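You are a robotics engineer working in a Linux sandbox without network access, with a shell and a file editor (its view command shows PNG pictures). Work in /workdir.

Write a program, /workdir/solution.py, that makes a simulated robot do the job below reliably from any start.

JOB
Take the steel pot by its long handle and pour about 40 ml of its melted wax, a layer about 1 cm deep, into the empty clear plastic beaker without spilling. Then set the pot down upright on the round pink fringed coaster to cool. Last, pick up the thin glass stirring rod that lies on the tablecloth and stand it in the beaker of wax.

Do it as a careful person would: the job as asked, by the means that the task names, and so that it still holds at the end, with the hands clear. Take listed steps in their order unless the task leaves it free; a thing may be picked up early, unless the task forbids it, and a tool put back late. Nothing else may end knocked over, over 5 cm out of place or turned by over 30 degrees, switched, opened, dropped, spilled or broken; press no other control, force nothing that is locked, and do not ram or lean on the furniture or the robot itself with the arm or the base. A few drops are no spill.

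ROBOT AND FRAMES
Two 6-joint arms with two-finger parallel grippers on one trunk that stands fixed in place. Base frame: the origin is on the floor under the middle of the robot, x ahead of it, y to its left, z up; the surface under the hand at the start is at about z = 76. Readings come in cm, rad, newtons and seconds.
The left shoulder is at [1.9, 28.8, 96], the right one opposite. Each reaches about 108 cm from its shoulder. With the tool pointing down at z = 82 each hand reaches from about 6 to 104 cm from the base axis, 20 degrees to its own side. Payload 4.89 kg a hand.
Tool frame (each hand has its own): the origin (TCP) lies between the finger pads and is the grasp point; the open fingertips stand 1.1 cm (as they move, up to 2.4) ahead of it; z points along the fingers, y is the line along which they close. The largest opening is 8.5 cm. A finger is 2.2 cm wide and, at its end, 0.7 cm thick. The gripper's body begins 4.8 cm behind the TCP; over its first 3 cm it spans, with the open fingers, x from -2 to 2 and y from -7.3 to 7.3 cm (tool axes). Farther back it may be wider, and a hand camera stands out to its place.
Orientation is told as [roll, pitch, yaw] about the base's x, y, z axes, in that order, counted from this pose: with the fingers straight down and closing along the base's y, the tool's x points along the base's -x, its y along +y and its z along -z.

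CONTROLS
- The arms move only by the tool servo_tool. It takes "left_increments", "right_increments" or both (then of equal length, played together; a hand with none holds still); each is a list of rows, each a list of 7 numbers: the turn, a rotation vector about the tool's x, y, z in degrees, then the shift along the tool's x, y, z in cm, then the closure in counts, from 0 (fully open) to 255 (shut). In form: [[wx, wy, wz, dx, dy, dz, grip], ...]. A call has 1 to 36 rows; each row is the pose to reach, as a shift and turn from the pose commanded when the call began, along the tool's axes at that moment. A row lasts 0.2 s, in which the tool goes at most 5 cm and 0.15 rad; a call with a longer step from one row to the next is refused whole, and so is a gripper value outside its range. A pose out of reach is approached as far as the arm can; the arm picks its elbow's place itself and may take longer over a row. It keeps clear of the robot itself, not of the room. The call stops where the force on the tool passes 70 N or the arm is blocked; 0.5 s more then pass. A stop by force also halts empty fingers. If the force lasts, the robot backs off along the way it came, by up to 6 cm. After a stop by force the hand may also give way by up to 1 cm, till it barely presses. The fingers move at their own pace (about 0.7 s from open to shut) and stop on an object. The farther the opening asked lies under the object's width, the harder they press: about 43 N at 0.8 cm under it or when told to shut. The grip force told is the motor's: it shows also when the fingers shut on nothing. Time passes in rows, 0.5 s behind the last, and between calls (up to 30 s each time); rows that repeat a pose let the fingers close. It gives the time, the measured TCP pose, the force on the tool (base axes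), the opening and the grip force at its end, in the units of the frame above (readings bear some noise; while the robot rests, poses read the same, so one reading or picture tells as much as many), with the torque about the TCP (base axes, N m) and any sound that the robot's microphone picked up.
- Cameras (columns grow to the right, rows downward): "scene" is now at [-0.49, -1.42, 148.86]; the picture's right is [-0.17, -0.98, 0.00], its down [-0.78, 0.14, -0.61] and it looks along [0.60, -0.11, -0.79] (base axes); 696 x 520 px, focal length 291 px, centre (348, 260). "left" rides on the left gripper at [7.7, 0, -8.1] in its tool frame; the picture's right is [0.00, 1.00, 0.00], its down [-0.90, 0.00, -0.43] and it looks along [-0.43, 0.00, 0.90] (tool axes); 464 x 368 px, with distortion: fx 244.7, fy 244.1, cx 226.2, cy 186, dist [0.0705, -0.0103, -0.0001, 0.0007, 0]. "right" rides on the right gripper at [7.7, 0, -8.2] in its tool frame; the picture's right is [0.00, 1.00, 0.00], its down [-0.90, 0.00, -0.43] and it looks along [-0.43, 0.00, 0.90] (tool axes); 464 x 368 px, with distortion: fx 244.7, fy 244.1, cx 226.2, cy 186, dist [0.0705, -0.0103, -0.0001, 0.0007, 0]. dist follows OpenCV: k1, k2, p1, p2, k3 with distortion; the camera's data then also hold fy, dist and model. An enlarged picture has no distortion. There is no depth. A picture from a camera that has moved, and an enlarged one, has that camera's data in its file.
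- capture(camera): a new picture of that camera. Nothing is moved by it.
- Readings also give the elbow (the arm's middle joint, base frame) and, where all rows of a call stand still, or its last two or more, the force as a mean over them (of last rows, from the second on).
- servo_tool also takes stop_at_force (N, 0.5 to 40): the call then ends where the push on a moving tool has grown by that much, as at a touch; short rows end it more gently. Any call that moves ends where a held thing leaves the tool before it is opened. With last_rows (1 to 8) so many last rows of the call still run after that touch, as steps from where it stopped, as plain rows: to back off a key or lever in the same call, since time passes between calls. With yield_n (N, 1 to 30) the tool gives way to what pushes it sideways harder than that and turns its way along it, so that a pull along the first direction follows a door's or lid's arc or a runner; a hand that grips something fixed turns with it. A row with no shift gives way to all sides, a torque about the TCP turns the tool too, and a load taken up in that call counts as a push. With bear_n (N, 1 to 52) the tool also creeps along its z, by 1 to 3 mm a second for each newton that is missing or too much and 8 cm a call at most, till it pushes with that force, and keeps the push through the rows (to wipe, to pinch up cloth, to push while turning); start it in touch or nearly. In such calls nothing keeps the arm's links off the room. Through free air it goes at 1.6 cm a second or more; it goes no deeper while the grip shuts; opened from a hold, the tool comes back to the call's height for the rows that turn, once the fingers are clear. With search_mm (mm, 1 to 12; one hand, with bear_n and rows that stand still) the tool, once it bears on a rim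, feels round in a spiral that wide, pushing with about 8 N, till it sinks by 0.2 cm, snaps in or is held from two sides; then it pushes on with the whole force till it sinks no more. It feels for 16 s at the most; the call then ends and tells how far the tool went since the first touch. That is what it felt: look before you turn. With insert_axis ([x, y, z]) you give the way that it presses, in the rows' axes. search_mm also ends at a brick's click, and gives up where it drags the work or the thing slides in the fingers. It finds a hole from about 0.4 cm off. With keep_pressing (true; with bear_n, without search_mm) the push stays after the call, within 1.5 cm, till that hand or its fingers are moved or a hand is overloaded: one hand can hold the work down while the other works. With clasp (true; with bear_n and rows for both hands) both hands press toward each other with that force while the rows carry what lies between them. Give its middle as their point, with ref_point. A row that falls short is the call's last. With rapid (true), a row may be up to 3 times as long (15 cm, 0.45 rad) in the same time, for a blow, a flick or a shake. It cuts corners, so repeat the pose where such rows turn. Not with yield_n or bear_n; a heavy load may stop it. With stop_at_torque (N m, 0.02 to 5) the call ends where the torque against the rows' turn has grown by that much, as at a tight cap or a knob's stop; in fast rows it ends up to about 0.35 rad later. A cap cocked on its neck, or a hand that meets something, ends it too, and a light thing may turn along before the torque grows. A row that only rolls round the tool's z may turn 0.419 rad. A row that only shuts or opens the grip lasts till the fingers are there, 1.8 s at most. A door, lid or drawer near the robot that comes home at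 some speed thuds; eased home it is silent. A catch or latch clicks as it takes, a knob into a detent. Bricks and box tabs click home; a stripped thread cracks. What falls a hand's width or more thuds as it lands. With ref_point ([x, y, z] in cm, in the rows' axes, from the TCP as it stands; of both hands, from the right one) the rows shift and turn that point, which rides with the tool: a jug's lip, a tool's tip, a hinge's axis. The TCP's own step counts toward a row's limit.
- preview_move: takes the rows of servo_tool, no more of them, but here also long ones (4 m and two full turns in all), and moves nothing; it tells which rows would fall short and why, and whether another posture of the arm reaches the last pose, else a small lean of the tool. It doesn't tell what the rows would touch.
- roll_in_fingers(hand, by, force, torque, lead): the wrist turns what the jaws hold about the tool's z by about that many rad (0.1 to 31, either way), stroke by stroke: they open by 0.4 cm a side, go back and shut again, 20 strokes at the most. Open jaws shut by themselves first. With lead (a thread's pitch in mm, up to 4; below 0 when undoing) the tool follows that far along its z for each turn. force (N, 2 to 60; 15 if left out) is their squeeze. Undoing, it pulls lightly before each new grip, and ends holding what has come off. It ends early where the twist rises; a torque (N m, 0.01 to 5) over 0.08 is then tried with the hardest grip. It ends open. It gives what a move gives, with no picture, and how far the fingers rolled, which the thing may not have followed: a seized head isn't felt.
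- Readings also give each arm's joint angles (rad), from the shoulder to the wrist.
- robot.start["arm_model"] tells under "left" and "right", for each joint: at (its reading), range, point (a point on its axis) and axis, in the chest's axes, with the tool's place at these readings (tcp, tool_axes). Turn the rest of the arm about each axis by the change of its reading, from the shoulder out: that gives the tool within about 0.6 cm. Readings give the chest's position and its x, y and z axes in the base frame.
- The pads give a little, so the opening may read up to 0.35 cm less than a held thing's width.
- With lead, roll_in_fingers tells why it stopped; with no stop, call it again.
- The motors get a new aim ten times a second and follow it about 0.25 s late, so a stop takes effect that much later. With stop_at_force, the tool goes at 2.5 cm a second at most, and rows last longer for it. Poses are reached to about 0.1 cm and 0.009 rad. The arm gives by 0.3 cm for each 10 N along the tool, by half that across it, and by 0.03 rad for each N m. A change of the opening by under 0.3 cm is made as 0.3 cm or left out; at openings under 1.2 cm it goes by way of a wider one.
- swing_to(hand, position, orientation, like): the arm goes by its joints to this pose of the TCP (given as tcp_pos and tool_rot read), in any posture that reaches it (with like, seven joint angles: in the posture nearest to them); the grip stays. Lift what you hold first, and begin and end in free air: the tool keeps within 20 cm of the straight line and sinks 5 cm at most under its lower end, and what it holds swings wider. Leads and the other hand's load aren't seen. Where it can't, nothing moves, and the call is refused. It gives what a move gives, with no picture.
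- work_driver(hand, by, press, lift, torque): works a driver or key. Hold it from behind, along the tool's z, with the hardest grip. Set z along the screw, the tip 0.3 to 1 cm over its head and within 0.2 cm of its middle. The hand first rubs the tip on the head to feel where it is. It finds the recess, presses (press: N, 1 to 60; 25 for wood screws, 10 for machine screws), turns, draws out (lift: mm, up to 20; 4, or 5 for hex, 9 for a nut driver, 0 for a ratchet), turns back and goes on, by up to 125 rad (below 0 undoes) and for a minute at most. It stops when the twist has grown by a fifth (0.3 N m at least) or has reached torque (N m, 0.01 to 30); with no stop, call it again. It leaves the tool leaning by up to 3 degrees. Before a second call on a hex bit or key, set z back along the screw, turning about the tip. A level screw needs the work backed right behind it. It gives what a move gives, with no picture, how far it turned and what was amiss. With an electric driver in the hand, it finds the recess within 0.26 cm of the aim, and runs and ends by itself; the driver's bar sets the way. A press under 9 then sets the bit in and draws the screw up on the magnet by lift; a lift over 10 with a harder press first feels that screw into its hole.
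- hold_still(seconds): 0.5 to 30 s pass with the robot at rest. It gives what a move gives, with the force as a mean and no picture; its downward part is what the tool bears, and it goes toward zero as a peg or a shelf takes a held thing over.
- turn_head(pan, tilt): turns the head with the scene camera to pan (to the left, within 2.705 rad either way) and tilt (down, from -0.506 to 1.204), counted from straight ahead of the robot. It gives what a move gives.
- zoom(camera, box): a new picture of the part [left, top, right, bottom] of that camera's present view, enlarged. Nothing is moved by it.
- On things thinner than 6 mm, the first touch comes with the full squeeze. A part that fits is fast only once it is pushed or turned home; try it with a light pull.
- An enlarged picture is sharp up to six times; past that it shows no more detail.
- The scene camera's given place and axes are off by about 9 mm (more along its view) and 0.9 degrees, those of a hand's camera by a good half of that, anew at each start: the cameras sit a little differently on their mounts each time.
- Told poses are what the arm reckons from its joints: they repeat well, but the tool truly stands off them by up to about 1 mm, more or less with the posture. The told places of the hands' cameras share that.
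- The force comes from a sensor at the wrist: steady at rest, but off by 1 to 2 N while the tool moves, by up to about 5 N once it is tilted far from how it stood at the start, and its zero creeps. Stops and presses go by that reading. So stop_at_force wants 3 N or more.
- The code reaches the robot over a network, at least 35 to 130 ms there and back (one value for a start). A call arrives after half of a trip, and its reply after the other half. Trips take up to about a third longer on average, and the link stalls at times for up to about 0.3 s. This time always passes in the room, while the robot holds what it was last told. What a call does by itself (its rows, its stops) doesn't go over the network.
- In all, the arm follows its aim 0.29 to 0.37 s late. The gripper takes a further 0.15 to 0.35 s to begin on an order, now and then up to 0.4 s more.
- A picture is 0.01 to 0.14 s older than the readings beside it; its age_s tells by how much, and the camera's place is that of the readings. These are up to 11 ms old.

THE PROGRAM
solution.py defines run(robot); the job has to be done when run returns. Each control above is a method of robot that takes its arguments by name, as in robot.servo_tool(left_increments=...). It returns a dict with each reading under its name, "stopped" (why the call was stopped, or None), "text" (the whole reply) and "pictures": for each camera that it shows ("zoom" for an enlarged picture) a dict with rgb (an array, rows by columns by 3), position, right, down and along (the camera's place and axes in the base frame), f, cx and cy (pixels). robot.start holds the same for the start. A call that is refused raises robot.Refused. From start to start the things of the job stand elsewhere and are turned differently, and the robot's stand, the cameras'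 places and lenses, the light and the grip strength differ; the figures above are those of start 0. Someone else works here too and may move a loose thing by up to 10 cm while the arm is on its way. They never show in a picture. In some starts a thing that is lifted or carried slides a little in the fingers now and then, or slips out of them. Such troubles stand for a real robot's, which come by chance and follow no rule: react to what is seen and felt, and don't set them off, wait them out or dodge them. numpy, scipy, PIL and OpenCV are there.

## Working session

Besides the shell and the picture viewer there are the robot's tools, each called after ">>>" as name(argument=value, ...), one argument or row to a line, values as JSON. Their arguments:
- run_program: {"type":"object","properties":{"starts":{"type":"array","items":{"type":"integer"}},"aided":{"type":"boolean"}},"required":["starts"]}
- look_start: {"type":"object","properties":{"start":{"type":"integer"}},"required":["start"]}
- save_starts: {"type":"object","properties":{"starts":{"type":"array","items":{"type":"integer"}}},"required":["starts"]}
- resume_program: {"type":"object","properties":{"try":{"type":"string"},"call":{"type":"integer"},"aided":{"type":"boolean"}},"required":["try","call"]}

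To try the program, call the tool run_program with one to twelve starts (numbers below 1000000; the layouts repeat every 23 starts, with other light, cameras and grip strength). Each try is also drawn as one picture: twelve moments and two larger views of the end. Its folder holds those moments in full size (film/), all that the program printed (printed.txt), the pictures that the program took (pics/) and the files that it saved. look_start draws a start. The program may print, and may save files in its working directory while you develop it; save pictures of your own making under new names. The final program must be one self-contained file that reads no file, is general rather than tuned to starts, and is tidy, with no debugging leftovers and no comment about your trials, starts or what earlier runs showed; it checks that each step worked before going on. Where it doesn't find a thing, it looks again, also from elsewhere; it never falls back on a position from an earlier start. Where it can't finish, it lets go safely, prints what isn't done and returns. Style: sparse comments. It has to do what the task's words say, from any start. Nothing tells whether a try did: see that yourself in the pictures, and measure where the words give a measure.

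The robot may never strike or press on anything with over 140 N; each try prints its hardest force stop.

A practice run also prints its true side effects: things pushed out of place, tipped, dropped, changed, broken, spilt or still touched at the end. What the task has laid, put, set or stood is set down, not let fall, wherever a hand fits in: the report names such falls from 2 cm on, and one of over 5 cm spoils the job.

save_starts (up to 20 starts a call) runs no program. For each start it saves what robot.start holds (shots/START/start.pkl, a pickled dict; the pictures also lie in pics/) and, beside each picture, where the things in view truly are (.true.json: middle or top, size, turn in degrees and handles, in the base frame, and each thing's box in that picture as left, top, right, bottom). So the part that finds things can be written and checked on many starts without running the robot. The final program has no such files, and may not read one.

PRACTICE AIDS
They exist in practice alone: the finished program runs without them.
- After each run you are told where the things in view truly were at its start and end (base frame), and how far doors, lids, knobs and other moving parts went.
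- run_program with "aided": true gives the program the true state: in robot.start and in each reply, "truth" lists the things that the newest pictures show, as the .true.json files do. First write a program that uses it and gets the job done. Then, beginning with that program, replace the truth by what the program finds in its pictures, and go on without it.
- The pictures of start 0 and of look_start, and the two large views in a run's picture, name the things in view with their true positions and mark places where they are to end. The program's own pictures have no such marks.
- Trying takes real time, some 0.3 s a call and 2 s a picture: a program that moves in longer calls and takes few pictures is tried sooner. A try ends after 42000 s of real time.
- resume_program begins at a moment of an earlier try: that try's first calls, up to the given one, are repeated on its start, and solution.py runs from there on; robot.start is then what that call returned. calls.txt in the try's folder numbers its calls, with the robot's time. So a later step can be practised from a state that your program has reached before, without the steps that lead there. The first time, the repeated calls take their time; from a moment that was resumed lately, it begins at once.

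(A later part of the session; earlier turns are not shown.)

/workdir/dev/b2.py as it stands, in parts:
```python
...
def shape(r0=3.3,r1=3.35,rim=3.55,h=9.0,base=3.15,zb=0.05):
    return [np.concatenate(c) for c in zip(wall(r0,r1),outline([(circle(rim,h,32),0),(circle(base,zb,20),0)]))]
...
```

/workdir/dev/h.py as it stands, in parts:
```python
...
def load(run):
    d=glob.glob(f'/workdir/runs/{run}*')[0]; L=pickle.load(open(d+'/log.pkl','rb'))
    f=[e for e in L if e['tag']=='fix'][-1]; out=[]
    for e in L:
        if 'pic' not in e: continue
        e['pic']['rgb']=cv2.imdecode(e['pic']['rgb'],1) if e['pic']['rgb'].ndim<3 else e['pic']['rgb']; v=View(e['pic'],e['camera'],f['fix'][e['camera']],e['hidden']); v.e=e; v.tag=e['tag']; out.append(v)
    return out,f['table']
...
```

>>> run_program(
  starts=[124,115,116,117,119,121,122,100,102,104,105,109],
)

```text
start 124: the program ran to its end; ended at 308 s after 254 calls; force stops 0; side effects: none; picture: runs/039_start124/film.png
truly, at the start (base frame, cm): melting pot middle [78.2, 12.4, 86.4], turned -109.0 degrees; plastic beaker middle [76.8, -5.5, 81.6], turned -132.0 degrees; fringed coaster middle [57.3, -1.4, 76.2], turned 87.0 degrees; glass stirring rod middle [43.0, -23.0, 76.2], turned -90.0 degrees; wax beaker top [76.8, -5.5, 77.5], turned -132.0 degrees; power strip switch middle [61.9, 26.2, 79.0], turned to 12.0 degrees (shut -12.0, open 12.0); paper tissue middle [68.1, -21.4, 76.7], its own corners [[68.5, -16.4, 76.6], [68.1, -16.4, 76.6], [68.1, -16.4, 76.7], [68.5, -16.5, 76.7]], 29% lying open; paper tissue middle [67.4, -20.2, 76.5], its own corners [[68.8, -15.4, 76.2], [68.4, -15.4, 76.2], [68.4, -15.4, 76.3], [68.8, -15.5, 76.4]], 28% lying open; hot plate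 plug middle [70.0, 26.3, 79.0], turned -90.0 degrees; paper tissue middle [67.3, -18.7, 76.2], its own corners [[69.5, -14.2, 76.0], [69.1, -14.1, 76.1], [69.0, -14.1, 76.1], [69.4, -14.3, 76.2]], 29% lying open; power strip middle [66.3, 26.3, 77.4], turned -90.0 degrees; empty tealight tin middle [77.5, 30.6, 86.8], turned -93.0 degrees; empty tealight tin middle [76.3, 30.2, 84.7], turned -74.0 degrees; empty tealight tin middle [75.3, 32.2, 84.0], turned -91.0 degrees; hot plate cord middle [63.8, 20.7, 74.9]; empty tealight tin middle [75.0, 34.6, 85.5], turned -90.0 degrees
truly, at the end (base frame, cm): melting pot middle [52.9, 0.2, 79.6], turned -105.0 degrees; plastic beaker middle [76.8, -5.5, 81.6], turned -132.0 degrees; fringed coaster middle [57.3, -1.4, 76.2], turned 87.0 degrees; glass stirring rod middle [78.1, -4.4, 84.2], turned -118.0 degrees; wax beaker top [76.8, -5.5, 77.5], turned -132.0 degrees; empty tealight tin middle [74.9, 37.8, 87.0], turned -107.0 degrees; empty tealight tin middle [75.0, 34.6, 85.5], turned -90.0 degrees; power strip switch middle [61.9, 26.2, 79.0], turned to 12.0 degrees (shut -12.0, open 12.0); empty tealight tin middle [77.5, 30.6, 86.8], turned -93.0 degrees; empty tealight tin middle [78.6, 35.2, 86.0], turned 172.0 degrees; empty tealight tin middle [80.1, 29.5, 87.2], turned -80.0 degrees; empty tealight tin middle [80.9, 38.1, 85.9], turned -103.0 degrees; empty tealight tin middle [82.1, 36.7, 87.3], turned -89.0 degrees; hot plate plug middle [70.0, 26.3, 79.0], turned -90.0 degrees; power strip middle [66.3, 26.3, 77.4], turned -90.0 degrees
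truly, parts that move: power strip switch turns from -12 (shut) to 12 (open) degrees: 12 at the start, 12 to 12 on the way, 12 at the end; heat dial turns from 0 (shut) to 180 (open) degrees: 0 at the start, 0 to 0 on the way, 0 at the end
The beaker holds about 38 ml of wax, 1.1 cm deep.

start 115: the program ran to its end; ended at 312 s after 250 calls; force stops 0; side effects: none; picture: runs/039_start115/film.png
truly, at the start (base frame, cm): melting pot middle [78.2, 12.4, 86.4], turned -109.0 degrees; plastic beaker middle [76.8, -5.5, 81.6], turned -132.0 degrees; fringed coaster middle [52.3, -2.5, 76.2], turned 61.0 degrees; glass stirring rod middle [43.0, -23.0, 76.2], turned -90.0 degrees; wax beaker top [76.8, -5.5, 77.5], turned -132.0 degrees; power strip switch middle [61.9, 26.2, 79.0], turned to 12.0 degrees (shut -12.0, open 12.0); empty tealight tin middle [77.5, 30.6, 86.8], turned -93.0 degrees; empty tealight tin middle [74.9, 37.8, 87.0], turned -107.0 degrees; empty tealight tin middle [75.0, 34.6, 85.5], turned -90.0 degrees; empty tealight tin middle [76.3, 30.2, 84.7], turned -74.0 degrees; hot plate plug middle [70.0, 26.3, 79.0], turned -90.0 degrees; empty tealight tin middle [75.3, 32.2, 84.0], turned -91.0 degrees; empty tealight tin middle [80.1, 29.5, 87.2], turned -80.0 degrees; power strip middle [66.3, 26.3, 77.4], turned -90.0 degrees; hot plate cord middle [63.8, 20.7, 74.9]; empty tealight tin middle [78.6, 35.2, 86.0], turned 172.0 degrees
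truly, at the end (base frame, cm): melting pot middle [47.8, -1.0, 79.6], turned -103.0 degrees; plastic beaker middle [76.8, -5.5, 81.6], turned -132.0 degrees; fringed coaster middle [52.3, -2.5, 76.2], turned 61.0 degrees; glass stirring rod middle [78.1, -4.4, 84.2], turned -171.0 degrees; wax beaker top [76.8, -5.5, 77.5], turned -132.0 degrees; empty tealight tin middle [74.9, 37.8, 87.0], turned -107.0 degrees; empty tealight tin middle [75.0, 34.6, 85.5], turned -90.0 degrees; power strip switch middle [61.9, 26.2, 79.0], turned to 12.0 degrees (shut -12.0, open 12.0); empty tealight tin middle [77.5, 30.6, 86.8], turned -93.0 degrees; empty tealight tin middle [78.6, 35.2, 86.0], turned 172.0 degrees; empty tealight tin middle [80.1, 29.5, 87.2], turned -80.0 degrees; empty tealight tin middle [80.9, 38.1, 85.9], turned -103.0 degrees; empty tealight tin middle [82.1, 36.7, 87.3], turned -89.0 degrees; hot plate plug middle [70.0, 26.3, 79.0], turned -90.0 degrees; power strip middle [66.3, 26.3, 77.4], turned -90.0 degrees
truly, parts that move: power strip switch turns from -12 (shut) to 12 (open) degrees: 12 at the start, 12 to 12 on the way, 12 at the end; heat dial turns from 0 (shut) to 180 (open) degrees: 0 at the start, 0 to 0 on the way, 0 at the end
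The beaker holds about 41 ml of wax, 1.2 cm deep.

start 116: the program ran to its end; ended at 331 s after 274 calls; force stops 0; side effects: none; picture: runs/039_start116/film.png
truly, at the start (base frame, cm): melting pot middle [83.2, 17.4, 86.4], turned -109.0 degrees; plastic beaker middle [81.8, -0.5, 81.6], turned -132.0 degrees; fringed coaster middle [55.6, -1.1, 76.2], turned -50.0 degrees; glass stirring rod middle [48.0, -18.0, 76.2], turned -90.0 degrees; wax beaker top [81.8, -0.5, 77.5], turned -132.0 degrees; paper tissue middle [72.4, -15.2, 76.5], its own corners [[73.8, -10.4, 76.2], [73.4, -10.4, 76.2], [73.4, -10.4, 76.3], [73.8, -10.5, 76.4]], 28% lying open; paper tissue middle [73.1, -16.4, 76.7], its own corners [[73.5, -11.4, 76.6], [73.1, -11.4, 76.6], [73.1, -11.4, 76.7], [73.5, -11.5, 76.7]], 29% lying open; paper tissue middle [72.3, -13.7, 76.2], its own corners [[74.5, -9.2, 76.0], [74.1, -9.1, 76.1], [74.0, -9.1, 76.1], [74.4, -9.3, 76.2]], 29% lying open; power strip switch middle [66.9, 31.2, 79.0], turned to 12.0 degrees (shut -12.0, open 12.0); hot plate plug middle [75.0, 31.3, 79.0], turned -90.0 degrees; power strip middle [71.3, 31.3, 77.4], turned -90.0 degrees; hot plate cord middle [68.8, 25.7, 74.9]; empty tealight tin middle [82.5, 35.6, 86.8], turned -93.0 degrees
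truly, at the end (base frame, cm): melting pot middle [51.0, 0.0, 79.6], turned -101.0 degrees; plastic beaker middle [81.8, -0.5, 81.6], turned -132.0 degrees; fringed coaster middle [55.6, -1.1, 76.2], turned -50.0 degrees; glass stirring rod middle [83.1, 0.6, 84.2], turned 146.0 degrees; wax beaker top [81.8, -0.5, 77.5], turned -132.0 degrees; power strip switch middle [66.9, 31.2, 79.0], turned to 12.0 degrees (shut -12.0, open 12.0); empty tealight tin middle [79.9, 42.8, 87.0], turned -107.0 degrees
truly, parts that move: power strip switch turns from -12 (shut) to 12 (open) degrees: 12 at the start, 12 to 12 on the way, 12 at the end; heat dial turns from 0 (shut) to 180 (open) degrees: 0 at the start, 0 to 0 on the way, 0 at the end
The beaker holds about 39 ml of wax, 1.2 cm deep.

start 117: the program ran to its end; ended at 326 s after 244 calls; force stops 0; side effects: none; picture: runs/039_start117/film.png
truly, at the start (base frame, cm): melting pot middle [82.3, 16.1, 86.4], turned -90.0 degrees; plastic beaker middle [81.8, -0.5, 81.6], turned -132.0 degrees; fringed coaster middle [57.0, -3.2, 76.2], turned 155.0 degrees; glass stirring rod middle [48.0, -18.0, 76.2], turned -90.0 degrees; wax beaker top [81.8, -0.5, 77.5], turned -132.0 degrees; empty tealight tin middle [82.5, 35.6, 86.8], turned -93.0 degrees; empty tealight tin middle [79.9, 42.8, 87.0], turned -107.0 degrees; power strip switch middle [66.9, 31.2, 79.0], turned to 12.0 degrees (shut -12.0, open 12.0); empty tealight tin middle [81.3, 35.2, 84.7], turned -74.0 degrees; empty tealight tin middle [80.0, 39.6, 85.5], turned -90.0 degrees; empty tealight tin middle [85.1, 34.5, 87.2], turned -80.0 degrees; empty tealight tin middle [80.3, 37.2, 84.0], turned -91.0 degrees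; hot plate plug middle [75.0, 31.3, 79.0], turned -90.0 degrees; empty tealight tin middle [83.6, 40.2, 86.0], turned 172.0 degrees; empty tealight tin middle [87.9, 36.5, 87.8], turned -76.0 degrees; empty tealight tin middle [81.8, 43.3, 85.7], turned -103.0 degrees
truly, at the end (base frame, cm): melting pot middle [52.7, -1.7, 79.6], turned -104.0 degrees; plastic beaker middle [81.8, -0.5, 81.6], turned -132.0 degrees; fringed coaster middle [57.0, -3.2, 76.2], turned 155.0 degrees; glass stirring rod middle [83.0, 0.7, 84.2], turned 146.0 degrees; wax beaker top [81.8, -0.5, 77.5], turned -132.0 degrees; power strip switch middle [66.9, 31.2, 79.0], turned to 12.0 degrees (shut -12.0, open 12.0); empty tealight tin middle [79.9, 42.8, 87.0], turned -107.0 degrees; empty tealight tin middle [80.0, 39.6, 85.5], turned -90.0 degrees
truly, parts that move: power strip switch turns from -12 (shut) to 12 (open) degrees: 12 at the start, 12 to 12 on the way, 12 at the end; heat dial turns from 0 (shut) to 180 (open) degrees: 0 at the start, 0 to 0 on the way, 0 at the end
The beaker holds about 38 ml of wax, 1.1 cm deep.

start 119: the program ran to its end; ended at 308 s after 258 calls; force stops 0; side effects: none; picture: runs/039_start119/film.png
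truly, at the start (base frame, cm): melting pot middle [78.2, 12.4, 86.4], turned -109.0 degrees; plastic beaker middle [76.8, -5.5, 81.6], turned -132.0 degrees; fringed coaster middle [53.4, -2.4, 76.2], turned -114.0 degrees; glass stirring rod middle [43.0, -23.0, 76.2], turned -90.0 degrees; wax beaker top [76.8, -5.5, 77.5], turned -132.0 degrees; power strip switch middle [61.9, 26.3, 79.0], turned to 12.0 degrees (shut -12.0, open 12.0); hot plate plug middle [70.0, 26.3, 79.0], turned -90.0 degrees; power strip middle [66.3, 26.3, 77.4], turned -90.0 degrees; empty tealight tin middle [77.5, 30.6, 86.8], turned -93.0 degrees; hot plate cord middle [63.8, 20.7, 74.9]; empty tealight tin middle [80.1, 29.5, 87.2], turned -80.0 degrees; empty tealight tin middle [75.0, 34.6, 85.5], turned -90.0 degrees; empty tealight tin middle [74.9, 37.8, 87.0], turned -107.0 degrees; empty tealight tin middle [82.9, 31.5, 87.8], turned -76.0 degrees; empty tealight tin middle [78.6, 35.2, 86.0], turned 172.0 degrees; heat dial middle [78.6, 5.0, 78.2], turned to 0.0 degrees (shut 0.0, open 180.0)
truly, at the end (base frame, cm): melting pot middle [49.2, -1.0, 79.6], turned -105.0 degrees; plastic beaker middle [76.8, -5.5, 81.6], turned -132.0 degrees; fringed coaster middle [53.4, -2.4, 76.2], turned -114.0 degrees; glass stirring rod middle [78.1, -4.3, 84.2], turned -171.0 degrees; wax beaker top [76.8, -5.5, 77.5], turned -132.0 degrees; empty tealight tin middle [74.9, 37.8, 87.0], turned -107.0 degrees; empty tealight tin middle [75.0, 34.6, 85.5], turned -90.0 degrees; power strip switch middle [61.9, 26.3, 79.0], turned to 12.0 degrees (shut -12.0, open 12.0); empty tealight tin middle [77.5, 30.6, 86.8], turned -93.0 degrees; empty tealight tin middle [78.6, 35.2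, 86.0], turned 172.0 degrees; empty tealight tin middle [80.1, 29.5, 87.2], turned -80.0 degrees; empty tealight tin middle [80.9, 38.2, 85.9], turned -103.0 degrees; empty tealight tin middle [82.1, 36.7, 87.3], turned -89.0 degrees; hot plate plug middle [70.0, 26.3, 79.0], turned -90.0 degrees; power strip middle [66.3, 26.3, 77.4], turned -90.0 degrees
truly, parts that move: power strip switch turns from -12 (shut) to 12 (open) degrees: 12 at the start, 12 to 12 on the way, 12 at the end; heat dial turns from 0 (shut) to 180 (open) degrees: 0 at the start, 0 to 0 on the way, 0 at the end
The beaker holds about 38 ml of wax, 1.2 cm deep.

start 121: the program ran to its end; ended at 297 s after 240 calls; force stops 0; side effects: none; picture: runs/039_start121/film.png
truly, at the start (base frame, cm): melting pot middle [88.2, 12.4, 86.4], turned -109.0 degrees; plastic beaker middle [86.8, -5.5, 81.6], turned -132.0 degrees; fringed coaster middle [60.7, 4.4, 76.2], turned -7.0 degrees; glass stirring rod middle [53.0, -23.0, 76.2], turned -90.0 degrees; wax beaker top [86.8, -5.5, 77.5], turned -132.0 degrees; power strip switch middle [71.9, 26.2, 79.0], turned to 12.0 degrees (shut -12.0, open 12.0); empty tealight tin middle [84.9, 37.8, 87.0], turned -107.0 degrees; empty tealight tin middle [87.5, 30.6, 86.8], turned -93.0 degrees; empty tealight tin middle [85.0, 34.6, 85.5], turned -90.0 degrees; hot plate plug middle [80.0, 26.3, 79.0], turned -90.0 degrees; empty tealight tin middle [86.3, 30.2, 84.7], turned -74.0 degrees; empty tealight tin middle [85.3, 32.2, 84.0], turned -91.0 degrees; power strip middle [76.3, 26.3, 77.4], turned -90.0 degrees
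truly, at the end (base frame, cm): melting pot middle [56.1, 5.9, 79.6], turned -104.0 degrees; plastic beaker middle [86.8, -5.5, 81.6], turned -132.0 degrees; fringed coaster middle [60.7, 4.4, 76.2], turned -7.0 degrees; glass stirring rod middle [88.0, -4.3, 84.2], turned 145.0 degrees; wax beaker top [86.8, -5.5, 77.5], turned -132.0 degrees
truly, parts that move: power strip switch turns from -12 (shut) to 12 (open) degrees: 12 at the start, 12 to 12 on the way, 12 at the end; heat dial turns from 0 (shut) to 180 (open) degrees: 0 at the start, 0 to 0 on the way, 0 at the end
The beaker holds about 42 ml of wax, 1.3 cm deep.

start 122: the program ran to its end; ended at 320 s after 260 calls; force stops 0; side effects: none; picture: runs/039_start122/film.png
truly, at the start (base frame, cm): melting pot middle [82.5, 15.6, 86.4], turned -91.0 degrees; plastic beaker middle [81.8, -0.5, 81.6], turned -132.0 degrees; fringed coaster middle [63.8, 6.6, 76.2], turned 61.0 degrees; glass stirring rod middle [48.0, -18.0, 76.2], turned -90.0 degrees; wax beaker top [81.8, -0.5, 77.5], turned -132.0 degrees; paper tissue middle [72.4, -15.2, 76.5], its own corners [[73.8, -10.4, 76.2], [73.4, -10.4, 76.2], [73.4, -10.4, 76.3], [73.8, -10.5, 76.4]], 28% lying open; paper tissue middle [73.1, -16.4, 76.7], its own corners [[73.5, -11.4, 76.6], [73.1, -11.4, 76.6], [73.1, -11.4, 76.7], [73.5, -11.5, 76.7]], 29% lying open; paper tissue middle [72.3, -13.7, 76.2], its own corners [[74.5, -9.2, 76.0], [74.1, -9.1, 76.1], [74.0, -9.1, 76.1], [74.4, -9.3, 76.2]], 29% lying open; power strip switch middle [66.9, 31.2, 79.0], turned to 12.0 degrees (shut -12.0, open 12.0); empty tealight tin middle [79.9, 42.8, 87.0], turned -107.0 degrees; empty tealight tin middle [82.5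, 35.6, 86.8], turned -93.0 degrees; empty tealight tin middle [80.0, 39.6, 85.5], turned -90.0 degrees; empty tealight tin middle [81.3, 35.2, 84.7], turned -74.0 degrees; empty tealight tin middle [80.3, 37.2, 84.0], turned -91.0 degrees; empty tealight tin middle [85.1, 34.5, 87.2], turned -80.0 degrees; hot plate plug middle [75.0, 31.3, 79.0], turned -90.0 degrees
truly, at the end (base frame, cm): melting pot middle [59.4, 8.0, 79.6], turned -104.0 degrees; plastic beaker middle [81.8, -0.5, 81.6], turned -132.0 degrees; fringed coaster middle [63.8, 6.6, 76.2], turned 61.0 degrees; glass stirring rod middle [83.0, 0.7, 84.2], turned -171.0 degrees; wax beaker top [81.8, -0.5, 77.5], turned -132.0 degrees; power strip switch middle [66.9, 31.2, 79.0], turned to 12.0 degrees (shut -12.0, open 12.0); empty tealight tin middle [79.9, 42.8, 87.0], turned -107.0 degrees
truly, parts that move: power strip switch turns from -12 (shut) to 12 (open) degrees: 12 at the start, 12 to 12 on the way, 12 at the end; heat dial turns from 0 (shut) to 180 (open) degrees: 0 at the start, 0 to 0 on the way, 0 at the end
The beaker holds about 41 ml of wax, 1.2 cm deep.

start 100: the program ran to its end; ended at 381 s after 303 calls; force stops 0; side effects: none; picture: runs/039_start100/film.png
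truly, at the start (base frame, cm): melting pot middle [83.2, 17.4, 86.4], turned -109.0 degrees; plastic beaker middle [81.8, -0.5, 81.6], turned -132.0 degrees; fringed coaster middle [64.8, 1.1, 76.2], turned -31.0 degrees; glass stirring rod middle [48.0, -18.0, 76.2], turned -90.0 degrees; wax beaker top [81.8, -0.5, 77.5], turned -132.0 degrees; paper tissue middle [73.1, -16.4, 76.7], its own corners [[73.5, -11.4, 76.6], [73.1, -11.4, 76.6], [73.1, -11.4, 76.7], [73.5, -11.5, 76.7]], 29% lying open; paper tissue middle [72.4, -15.2, 76.5], its own corners [[73.8, -10.4, 76.2], [73.4, -10.4, 76.2], [73.4, -10.4, 76.3], [73.8, -10.5, 76.4]], 28% lying open; wicked tealight tin middle [81.7, -23.1, 77.0], turned 4.0 degrees; paper tissue middle [72.3, -13.7, 76.2], its own corners [[74.5, -9.2, 76.0], [74.1, -9.1, 76.1], [74.0, -9.1, 76.1], [74.4, -9.3, 76.2]], 29% lying open; glass votive candle middle [88.9, -38.0, 78.6], turned -84.0 degrees; wicked tealight tin middle [85.6, -23.1, 77.0], turned 17.0 degrees; wicked tealight tin middle [84.8, -19.3, 77.1], turned -157.0 degrees; glass votive candle middle [88.1, -43.2, 78.6], turned -48.0 degrees; wick holder stick middle [89.7, -25.6, 77.3], turned -164.0 degrees; power strip switch middle [66.9, 31.2, 79.0], turned to 12.0 degrees (shut -12.0, open 12.0); wicked tealight tin middle [84.4, -15.3, 77.0], turned -57.0 degrees
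truly, at the end (base frame, cm): melting pot middle [61.5, 4.0, 79.6], turned -132.0 degrees; plastic beaker middle [81.8, -0.5, 81.6], turned -132.0 degrees; fringed coaster middle [64.8, 1.1, 76.2], turned -31.0 degrees; glass stirring rod middle [83.1, 0.5, 84.2], turned 62.0 degrees; wax beaker top [81.8, -0.5, 77.5], turned -132.0 degrees; power strip switch middle [66.9, 31.2, 79.0], turned to 12.0 degrees (shut -12.0, open 12.0); empty tealight tin middle [79.9, 42.8, 87.0], turned -107.0 degrees; empty tealight tin middle [80.0, 39.6, 85.5], turned -90.0 degrees
truly, parts that move: power strip switch turns from -12 (shut) to 12 (open) degrees: 12 at the start, 12 to 12 on the way, 12 at the end; heat dial turns from 0 (shut) to 180 (open) degrees: 0 at the start, 0 to 0 on the way, 0 at the end
The beaker holds about 41 ml of wax, 1.2 cm deep.

start 102: the program ran to its end; ended at 298 s after 236 calls; force stops 0; side effects: none; picture: runs/039_start102/film.png
truly, at the start (base frame, cm): melting pot middle [82.2, 16.2, 86.4], turned -90.0 degrees; plastic beaker middle [81.8, -0.5, 81.6], turned -132.0 degrees; fringed coaster middle [62.0, -2.2, 76.2], turned -60.0 degrees; glass stirring rod middle [48.0, -18.0, 76.2], turned -90.0 degrees; wax beaker top [81.8, -0.5, 77.5], turned -132.0 degrees; power strip switch middle [66.9, 31.2, 79.0], turned to 12.0 degrees (shut -12.0, open 12.0); hot plate plug middle [75.0, 31.3, 79.0], turned -90.0 degrees; hot plate cord middle [68.8, 25.7, 74.9]; power strip middle [71.3, 31.3, 77.4], turned -90.0 degrees; paper tissue middle [73.1, -16.4, 76.7], its own corners [[73.5, -11.4, 76.6], [73.1, -11.4, 76.6], [73.1, -11.4, 76.7], [73.5, -11.5, 76.7]], 29% lying open; paper tissue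 middle [72.4, -15.2, 76.5], its own corners [[73.8, -10.4, 76.2], [73.4, -10.4, 76.2], [73.4, -10.4, 76.3], [73.8, -10.5, 76.4]], 28% lying open; empty tealight tin middle [82.5, 35.6, 86.8], turned -93.0 degrees
truly, at the end (base frame, cm): melting pot middle [57.5, -0.7, 79.6], turned -105.0 degrees; plastic beaker middle [81.8, -0.5, 81.6], turned -132.0 degrees; fringed coaster middle [62.0, -2.2, 76.2], turned -60.0 degrees; glass stirring rod middle [83.0, 0.7, 84.2], turned 146.0 degrees; wax beaker top [81.8, -0.5, 77.5], turned -132.0 degrees; power strip switch middle [66.9, 31.2, 79.0], turned to 12.0 degrees (shut -12.0, open 12.0); empty tealight tin middle [79.9, 42.8, 87.0], turned -107.0 degrees; empty tealight tin middle [80.0, 39.6, 85.5], turned -90.0 degrees
truly, parts that move: power strip switch turns from -12 (shut) to 12 (open) degrees: 12 at the start, 12 to 12 on the way, 12 at the end; heat dial turns from 0 (shut) to 180 (open) degrees: 0 at the start, 0 to 0 on the way, 0 at the end
The beaker holds about 39 ml of wax, 1.2 cm deep.

start 104: the program ran to its end; ended at 302 s after 235 calls; force stops 0; side effects: none; picture: runs/039_start104/film.png
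truly, at the start (base frame, cm): melting pot middle [88.2, 22.4, 86.4], turned -109.0 degrees; plastic beaker middle [86.8, 4.5, 81.6], turned -132.0 degrees; fringed coaster middle [57.3, -3.9, 76.2], turned 138.0 degrees; glass stirring rod middle [53.0, -13.0, 76.2], turned -90.0 degrees; wax beaker top [86.8, 4.5, 77.5], turned -132.0 degrees; power strip switch middle [71.9, 36.2, 79.0], turned to 12.0 degrees (shut -12.0, open 12.0)
truly, at the end (base frame, cm): melting pot middle [52.9, -1.8, 79.6], turned -104.0 degrees; plastic beaker middle [86.8, 4.5, 81.6], turned -132.0 degrees; fringed coaster middle [57.3, -3.9, 76.2], turned 138.0 degrees; glass stirring rod middle [87.9, 5.8, 84.2], turned 146.0 degrees; wax beaker top [86.8, 4.5, 77.5], turned -132.0 degrees; power strip switch middle [71.9, 36.2, 79.0], turned to 12.0 degrees (shut -12.0, open 12.0)
truly, parts that move: power strip switch turns from -12 (shut) to 12 (open) degrees: 12 at the start, 12 to 12 on the way, 12 at the end; heat dial turns from 0 (shut) to 180 (open) degrees: 0 at the start, 0 to 0 on the way, 0 at the end
The beaker holds about 42 ml of wax, 1.3 cm deep.

start 105: the program ran to its end; ended at 293 s after 244 calls; force stops 0; side effects: none; picture: runs/039_start105/film.png
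truly, at the start (base frame, cm): melting pot middle [78.2, 17.4, 86.4], turned -109.0 degrees; plastic beaker middle [76.8, -0.5, 81.6], turned -132.0 degrees; fringed coaster middle [52.0, -0.3, 76.2], turned -37.0 degrees; glass stirring rod middle [43.0, -18.0, 76.2], turned -90.0 degrees; wax beaker top [76.8, -0.5, 77.5], turned -132.0 degrees; power strip switch middle [61.9, 31.2, 79.0], turned to 12.0 degrees (shut -12.0, open 12.0); paper tissue middle [68.1, -16.4, 76.7], its own corners [[68.5, -11.4, 76.6], [68.1, -11.4, 76.6], [68.1, -11.4, 76.7], [68.5, -11.5, 76.7]], 29% lying open; paper tissue middle [67.4, -15.2, 76.5], its own corners [[68.8, -10.4, 76.2], [68.4, -10.4, 76.2], [68.4, -10.4, 76.3], [68.8, -10.5, 76.4]], 28% lying open; paper tissue middle [67.3, -13.7, 76.2], its own corners [[69.5, -9.2, 76.0], [69.1, -9.1, 76.1], [69.0, -9.1, 76.1], [69.4, -9.3, 76.2]], 29% lying open; wicked tealight tin middle [76.7, -23.1, 77.0], turned 4.0 degrees; empty tealight tin middle [77.5, 35.6, 86.8], turned -93.0 degrees; hot plate plug middle [70.0, 31.3, 79.0], turned -90.0 degrees; empty tealight tin middle [76.3, 35.2, 84.7], turned -74.0 degrees; empty tealight tin middle [74.9, 42.8, 87.0], turned -107.0 degrees; power strip middle [66.3, 31.3, 77.4], turned -90.0 degrees; empty tealight tin middle [75.0, 39.6, 85.5], turned -90.0 degrees
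truly, at the end (base frame, cm): melting pot middle [47.5, 0.8, 79.6], turned -103.0 degrees; plastic beaker middle [76.8, -0.5, 81.6], turned -132.0 degrees; fringed coaster middle [52.0, -0.3, 76.2], turned -37.0 degrees; glass stirring rod middle [78.0, 0.7, 84.2], turned -171.0 degrees; wax beaker top [76.8, -0.5, 77.5], turned -132.0 degrees; empty tealight tin middle [74.9, 42.8, 87.0], turned -107.0 degrees; power strip switch middle [61.9, 31.2, 79.0], turned to 12.0 degrees (shut -12.0, open 12.0); empty tealight tin middle [75.0, 39.6, 85.5], turned -90.0 degrees; empty tealight tin middle [77.5, 35.6, 86.8], turned -93.0 degrees; empty tealight tin middle [78.6, 40.2, 86.0], turned 172.0 degrees; hot plate plug middle [70.0, 31.3, 79.0], turned -90.0 degrees; empty tealight tin middle [80.1, 34.5, 87.2], turned -80.0 degrees; power strip middle [66.3, 31.3, 77.4], turned -90.0 degrees; empty tealight tin middle [82.1, 41.7, 87.3], turned -89.0 degrees; empty tealight tin middle [80.9, 43.1, 85.9], turned -103.0 degrees; empty tealight tin middle [82.9, 36.5, 87.8], turned -76.0 degrees
truly, parts that move: power strip switch turns from -12 (shut) to 12 (open) degrees: 12 at the start, 12 to 12 on the way, 12 at the end; heat dial turns from 0 (shut) to 180 (open) degrees: 0 at the start, 0 to 0 on the way, 0 at the end
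The beaker holds about 42 ml of wax, 1.3 cm deep.

start 109: the program ran to its end; ended at 308 s after 236 calls; force stops 0; side effects: none; picture: runs/039_start109/film.png
truly, at the start (base frame, cm): melting pot middle [83.2, 17.4, 86.4], turned -109.0 degrees; plastic beaker middle [81.8, -0.5, 81.6], turned -132.0 degrees; fringed coaster middle [62.1, 9.7, 76.2], turned -3.0 degrees; glass stirring rod middle [48.0, -18.0, 76.2], turned -90.0 degrees; wax beaker top [81.8, -0.5, 77.5], turned -132.0 degrees; power strip switch middle [66.9, 31.2, 79.0], turned to 12.0 degrees (shut -12.0, open 12.0); hot plate plug middle [75.0, 31.3, 79.0], turned -90.0 degrees; power strip middle [71.3, 31.3, 77.4], turned -90.0 degrees; empty tealight tin middle [82.5, 35.6, 86.8], turned -93.0 degrees; hot plate cord middle [68.8, 25.7, 74.9]; empty tealight tin middle [81.3, 35.2, 84.7], turned -74.0 degrees; empty tealight tin middle [80.3, 37.2, 84.0], turned -91.0 degrees; empty tealight tin middle [80.0, 39.6, 85.5], turned -90.0 degrees; empty tealight tin middle [85.1, 34.5, 87.2], turned -80.0 degrees; empty tealight tin middle [79.9, 42.8, 87.0], turned -107.0 degrees; empty tealight tin middle [83.6, 40.2, 86.0], turned 172.0 degrees
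truly, at the end (base frame, cm): melting pot middle [57.7, 11.1, 79.6], turned -104.0 degrees; plastic beaker middle [81.8, -0.5, 81.6], turned -132.0 degrees; fringed coaster middle [62.1, 9.7, 76.2], turned -3.0 degrees; glass stirring rod middle [83.1, 0.6, 84.2], turned -118.0 degrees; wax beaker top [81.8, -0.5, 77.5], turned -132.0 degrees; power strip switch middle [66.9, 31.2, 79.0], turned to 12.0 degrees (shut -12.0, open 12.0); empty tealight tin middle [79.9, 42.8, 87.0], turned -107.0 degrees; empty tealight tin middle [80.0, 39.6, 85.5], turned -90.0 degrees
truly, parts that move: power strip switch turns from -12 (shut) to 12 (open) degrees: 12 at the start, 12 to 12 on the way, 12 at the end; heat dial turns from 0 (shut) to 180 (open) degrees: 0 at the start, 0 to 0 on the way, 0 at the end
The beaker holds about 38 ml of wax, 1.1 cm deep.
```

View /workdir/runs/039_start100/film.png

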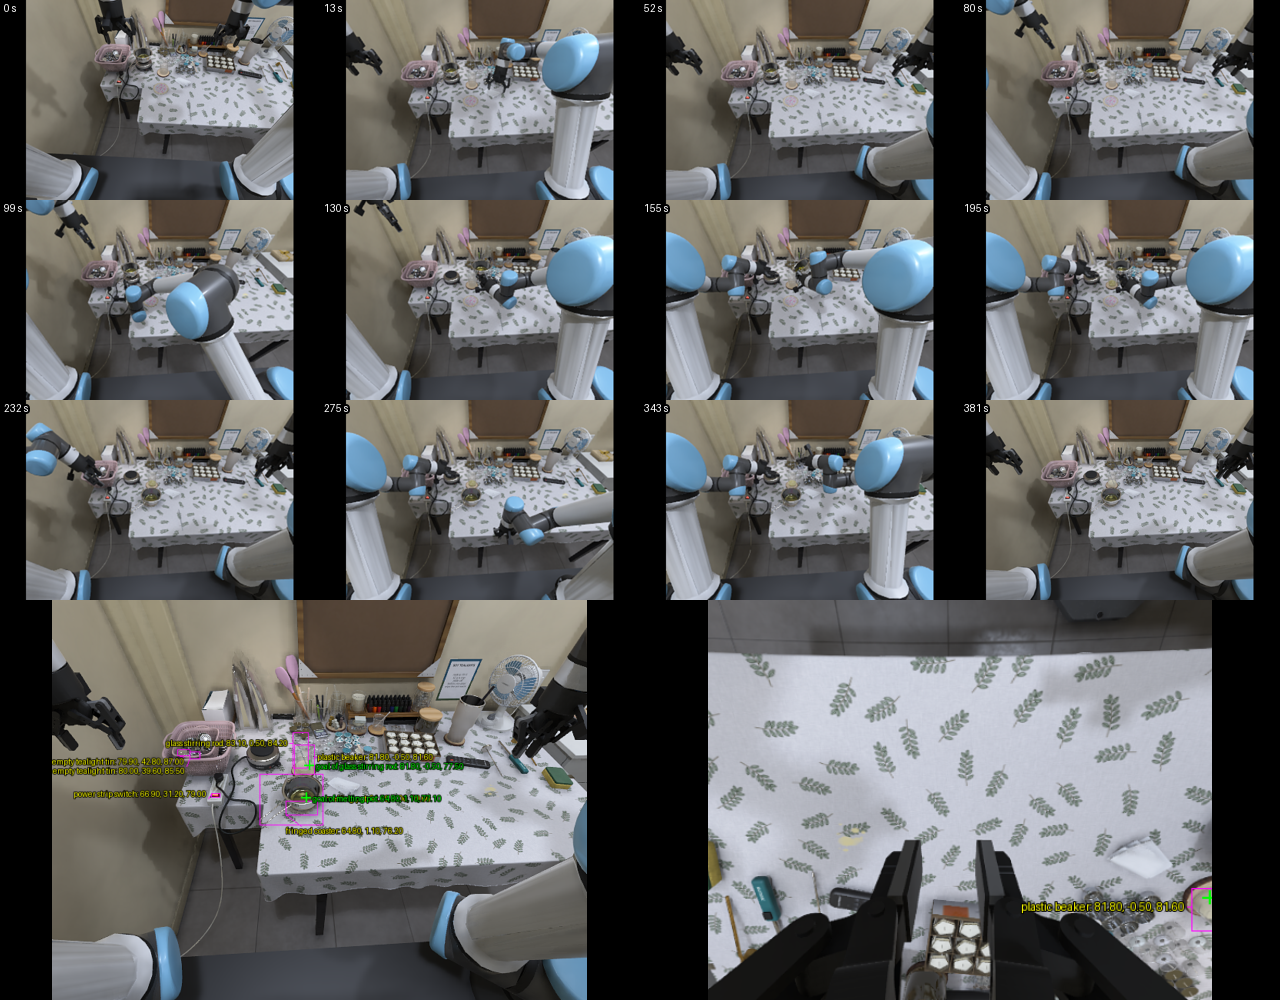

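```bash
cd /workdir && cat > /tmp/end.py <<'EOF'
import sys,glob,json,os
exec(open('/workdir/dev/h.py').read())
runs=sorted(glob.glob('/workdir/runs/%s_*'%sys.argv[1]))
A=[];B=[]
for d in runs:
    js=sorted(glob.glob(d+'/pics/*_zoom.json'))
    last=None
    for j in js[::-1]:
        c=json.load(open(j))
        al=np.array(c['along']); pos=np.array(c['position'])
        if pos[2]<105 and al[2]>-0.55 and pos[1]>10: last=j; break
    im=cv2.imread(last[:-5]+'.png'); h,w=im.shape[:2]; im=cv2.resize(im[:,w//2-h//3:w//2+h//3],(230,345)); cv2.putText(im,d.split('start')[1],(4,18),0,.6,(0,0,255),2); A.append(im)
    sc=[j for j in js if json.load(open(j))['position'][2]>140][-2]
    im=cv2.imread(sc[:-5]+'.png'); h,w=im.shape[:2]; im=cv2.resize(im[:,w//2-h//2:w//2+h//2],(230,230)); B.append(im)
T=[np.vstack(p) for p in zip(A,B)]
while len(T)%6: T.append(T[0]*0)
cv2.imwrite('/tmp/a.png',np.vstack([np.hstack(T[i:i+6]) for i in range(0,len(T),6)]))
EOF
python3 /tmp/end.py 039; awk '{printf "%s:%.0f:%s ", $1,$2,substr($4,1,2)}' runs/039_start100/calls.txt | cut -c1500-
```

```text
93:se 153:194:se 154:195:se 155:196:se 156:199:se 157:199:zo 158:199:zo 159:199:pr 160:203:se 161:203:zo 162:204:zo 163:204:zo 164:204:zo 165:204:pr 166:207:se 167:207:zo 168:207:zo 169:208:zo 170:208:zo 171:208:pr 172:210:se 173:212:se 174:215:se 175:215:pr 176:218:se 177:221:se 178:222:se 179:223:se 180:226:se 181:230:sw 182:232:se 183:233:zo 184:233:zo 185:234:zo 186:234:zo 187:236:se 188:237:se 189:237:zo 190:238:zo 191:241:se 192:241:zo 193:242:zo 194:242:pr 195:242:pr 196:242:pr 197:242:pr 198:242:pr 199:244:se 200:244:zo 201:245:zo 202:246:se 203:246:zo 204:247:zo 205:248:se 206:250:se 207:253:se 208:254:se 209:255:se 210:256:se 211:259:se 212:260:se 213:262:se 214:263:se 215:266:se 216:267:se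 217:269:se 218:269:zo 219:269:zo 220:269:pr 221:271:se 222:271:zo 223:271:zo 224:271:pr 225:273:se 226:275:se 227:279:se 228:280:se 229:282:se 230:284:se 231:286:se 232:287:se 233:287:zo 234:287:zo 235:290:se 236:290:zo 237:290:zo 238:290:pr 239:290:pr 240:291:pr 241:291:pr 242:291:pr 243:293:se 244:293:zo 245:293:zo 246:295:se 247:295:zo 248:295:zo 249:297:se 250:299:se 251:301:se 252:303:se 253:304:se 254:305:se 255:307:se 256:308:se 257:311:se 258:312:se 259:314:se 260:316:se 261:318:se 262:318:zo 263:318:zo 264:318:pr 265:320:se 266:320:zo 267:320:zo 268:321:pr 269:322:se 270:324:se 271:328:se 272:329:se 273:331:se 274:333:se 275:335:se 276:339:se 277:343:se 278:346:se 279:346:zo 280:346:zo 281:346:zo 282:346:zo 283:348:se 284:351:se 285:352:zo 286:352:zo 287:354:se 288:360:se 289:362:se 290:364:se 291:365:se 292:372:se 293:372:zo 294:372:zo 295:372:zo 296:372:zo 297:374:se 298:376:se 299:376:zo 300:376:zo 301:377:zo 302:377:zo 303:381:se 
```

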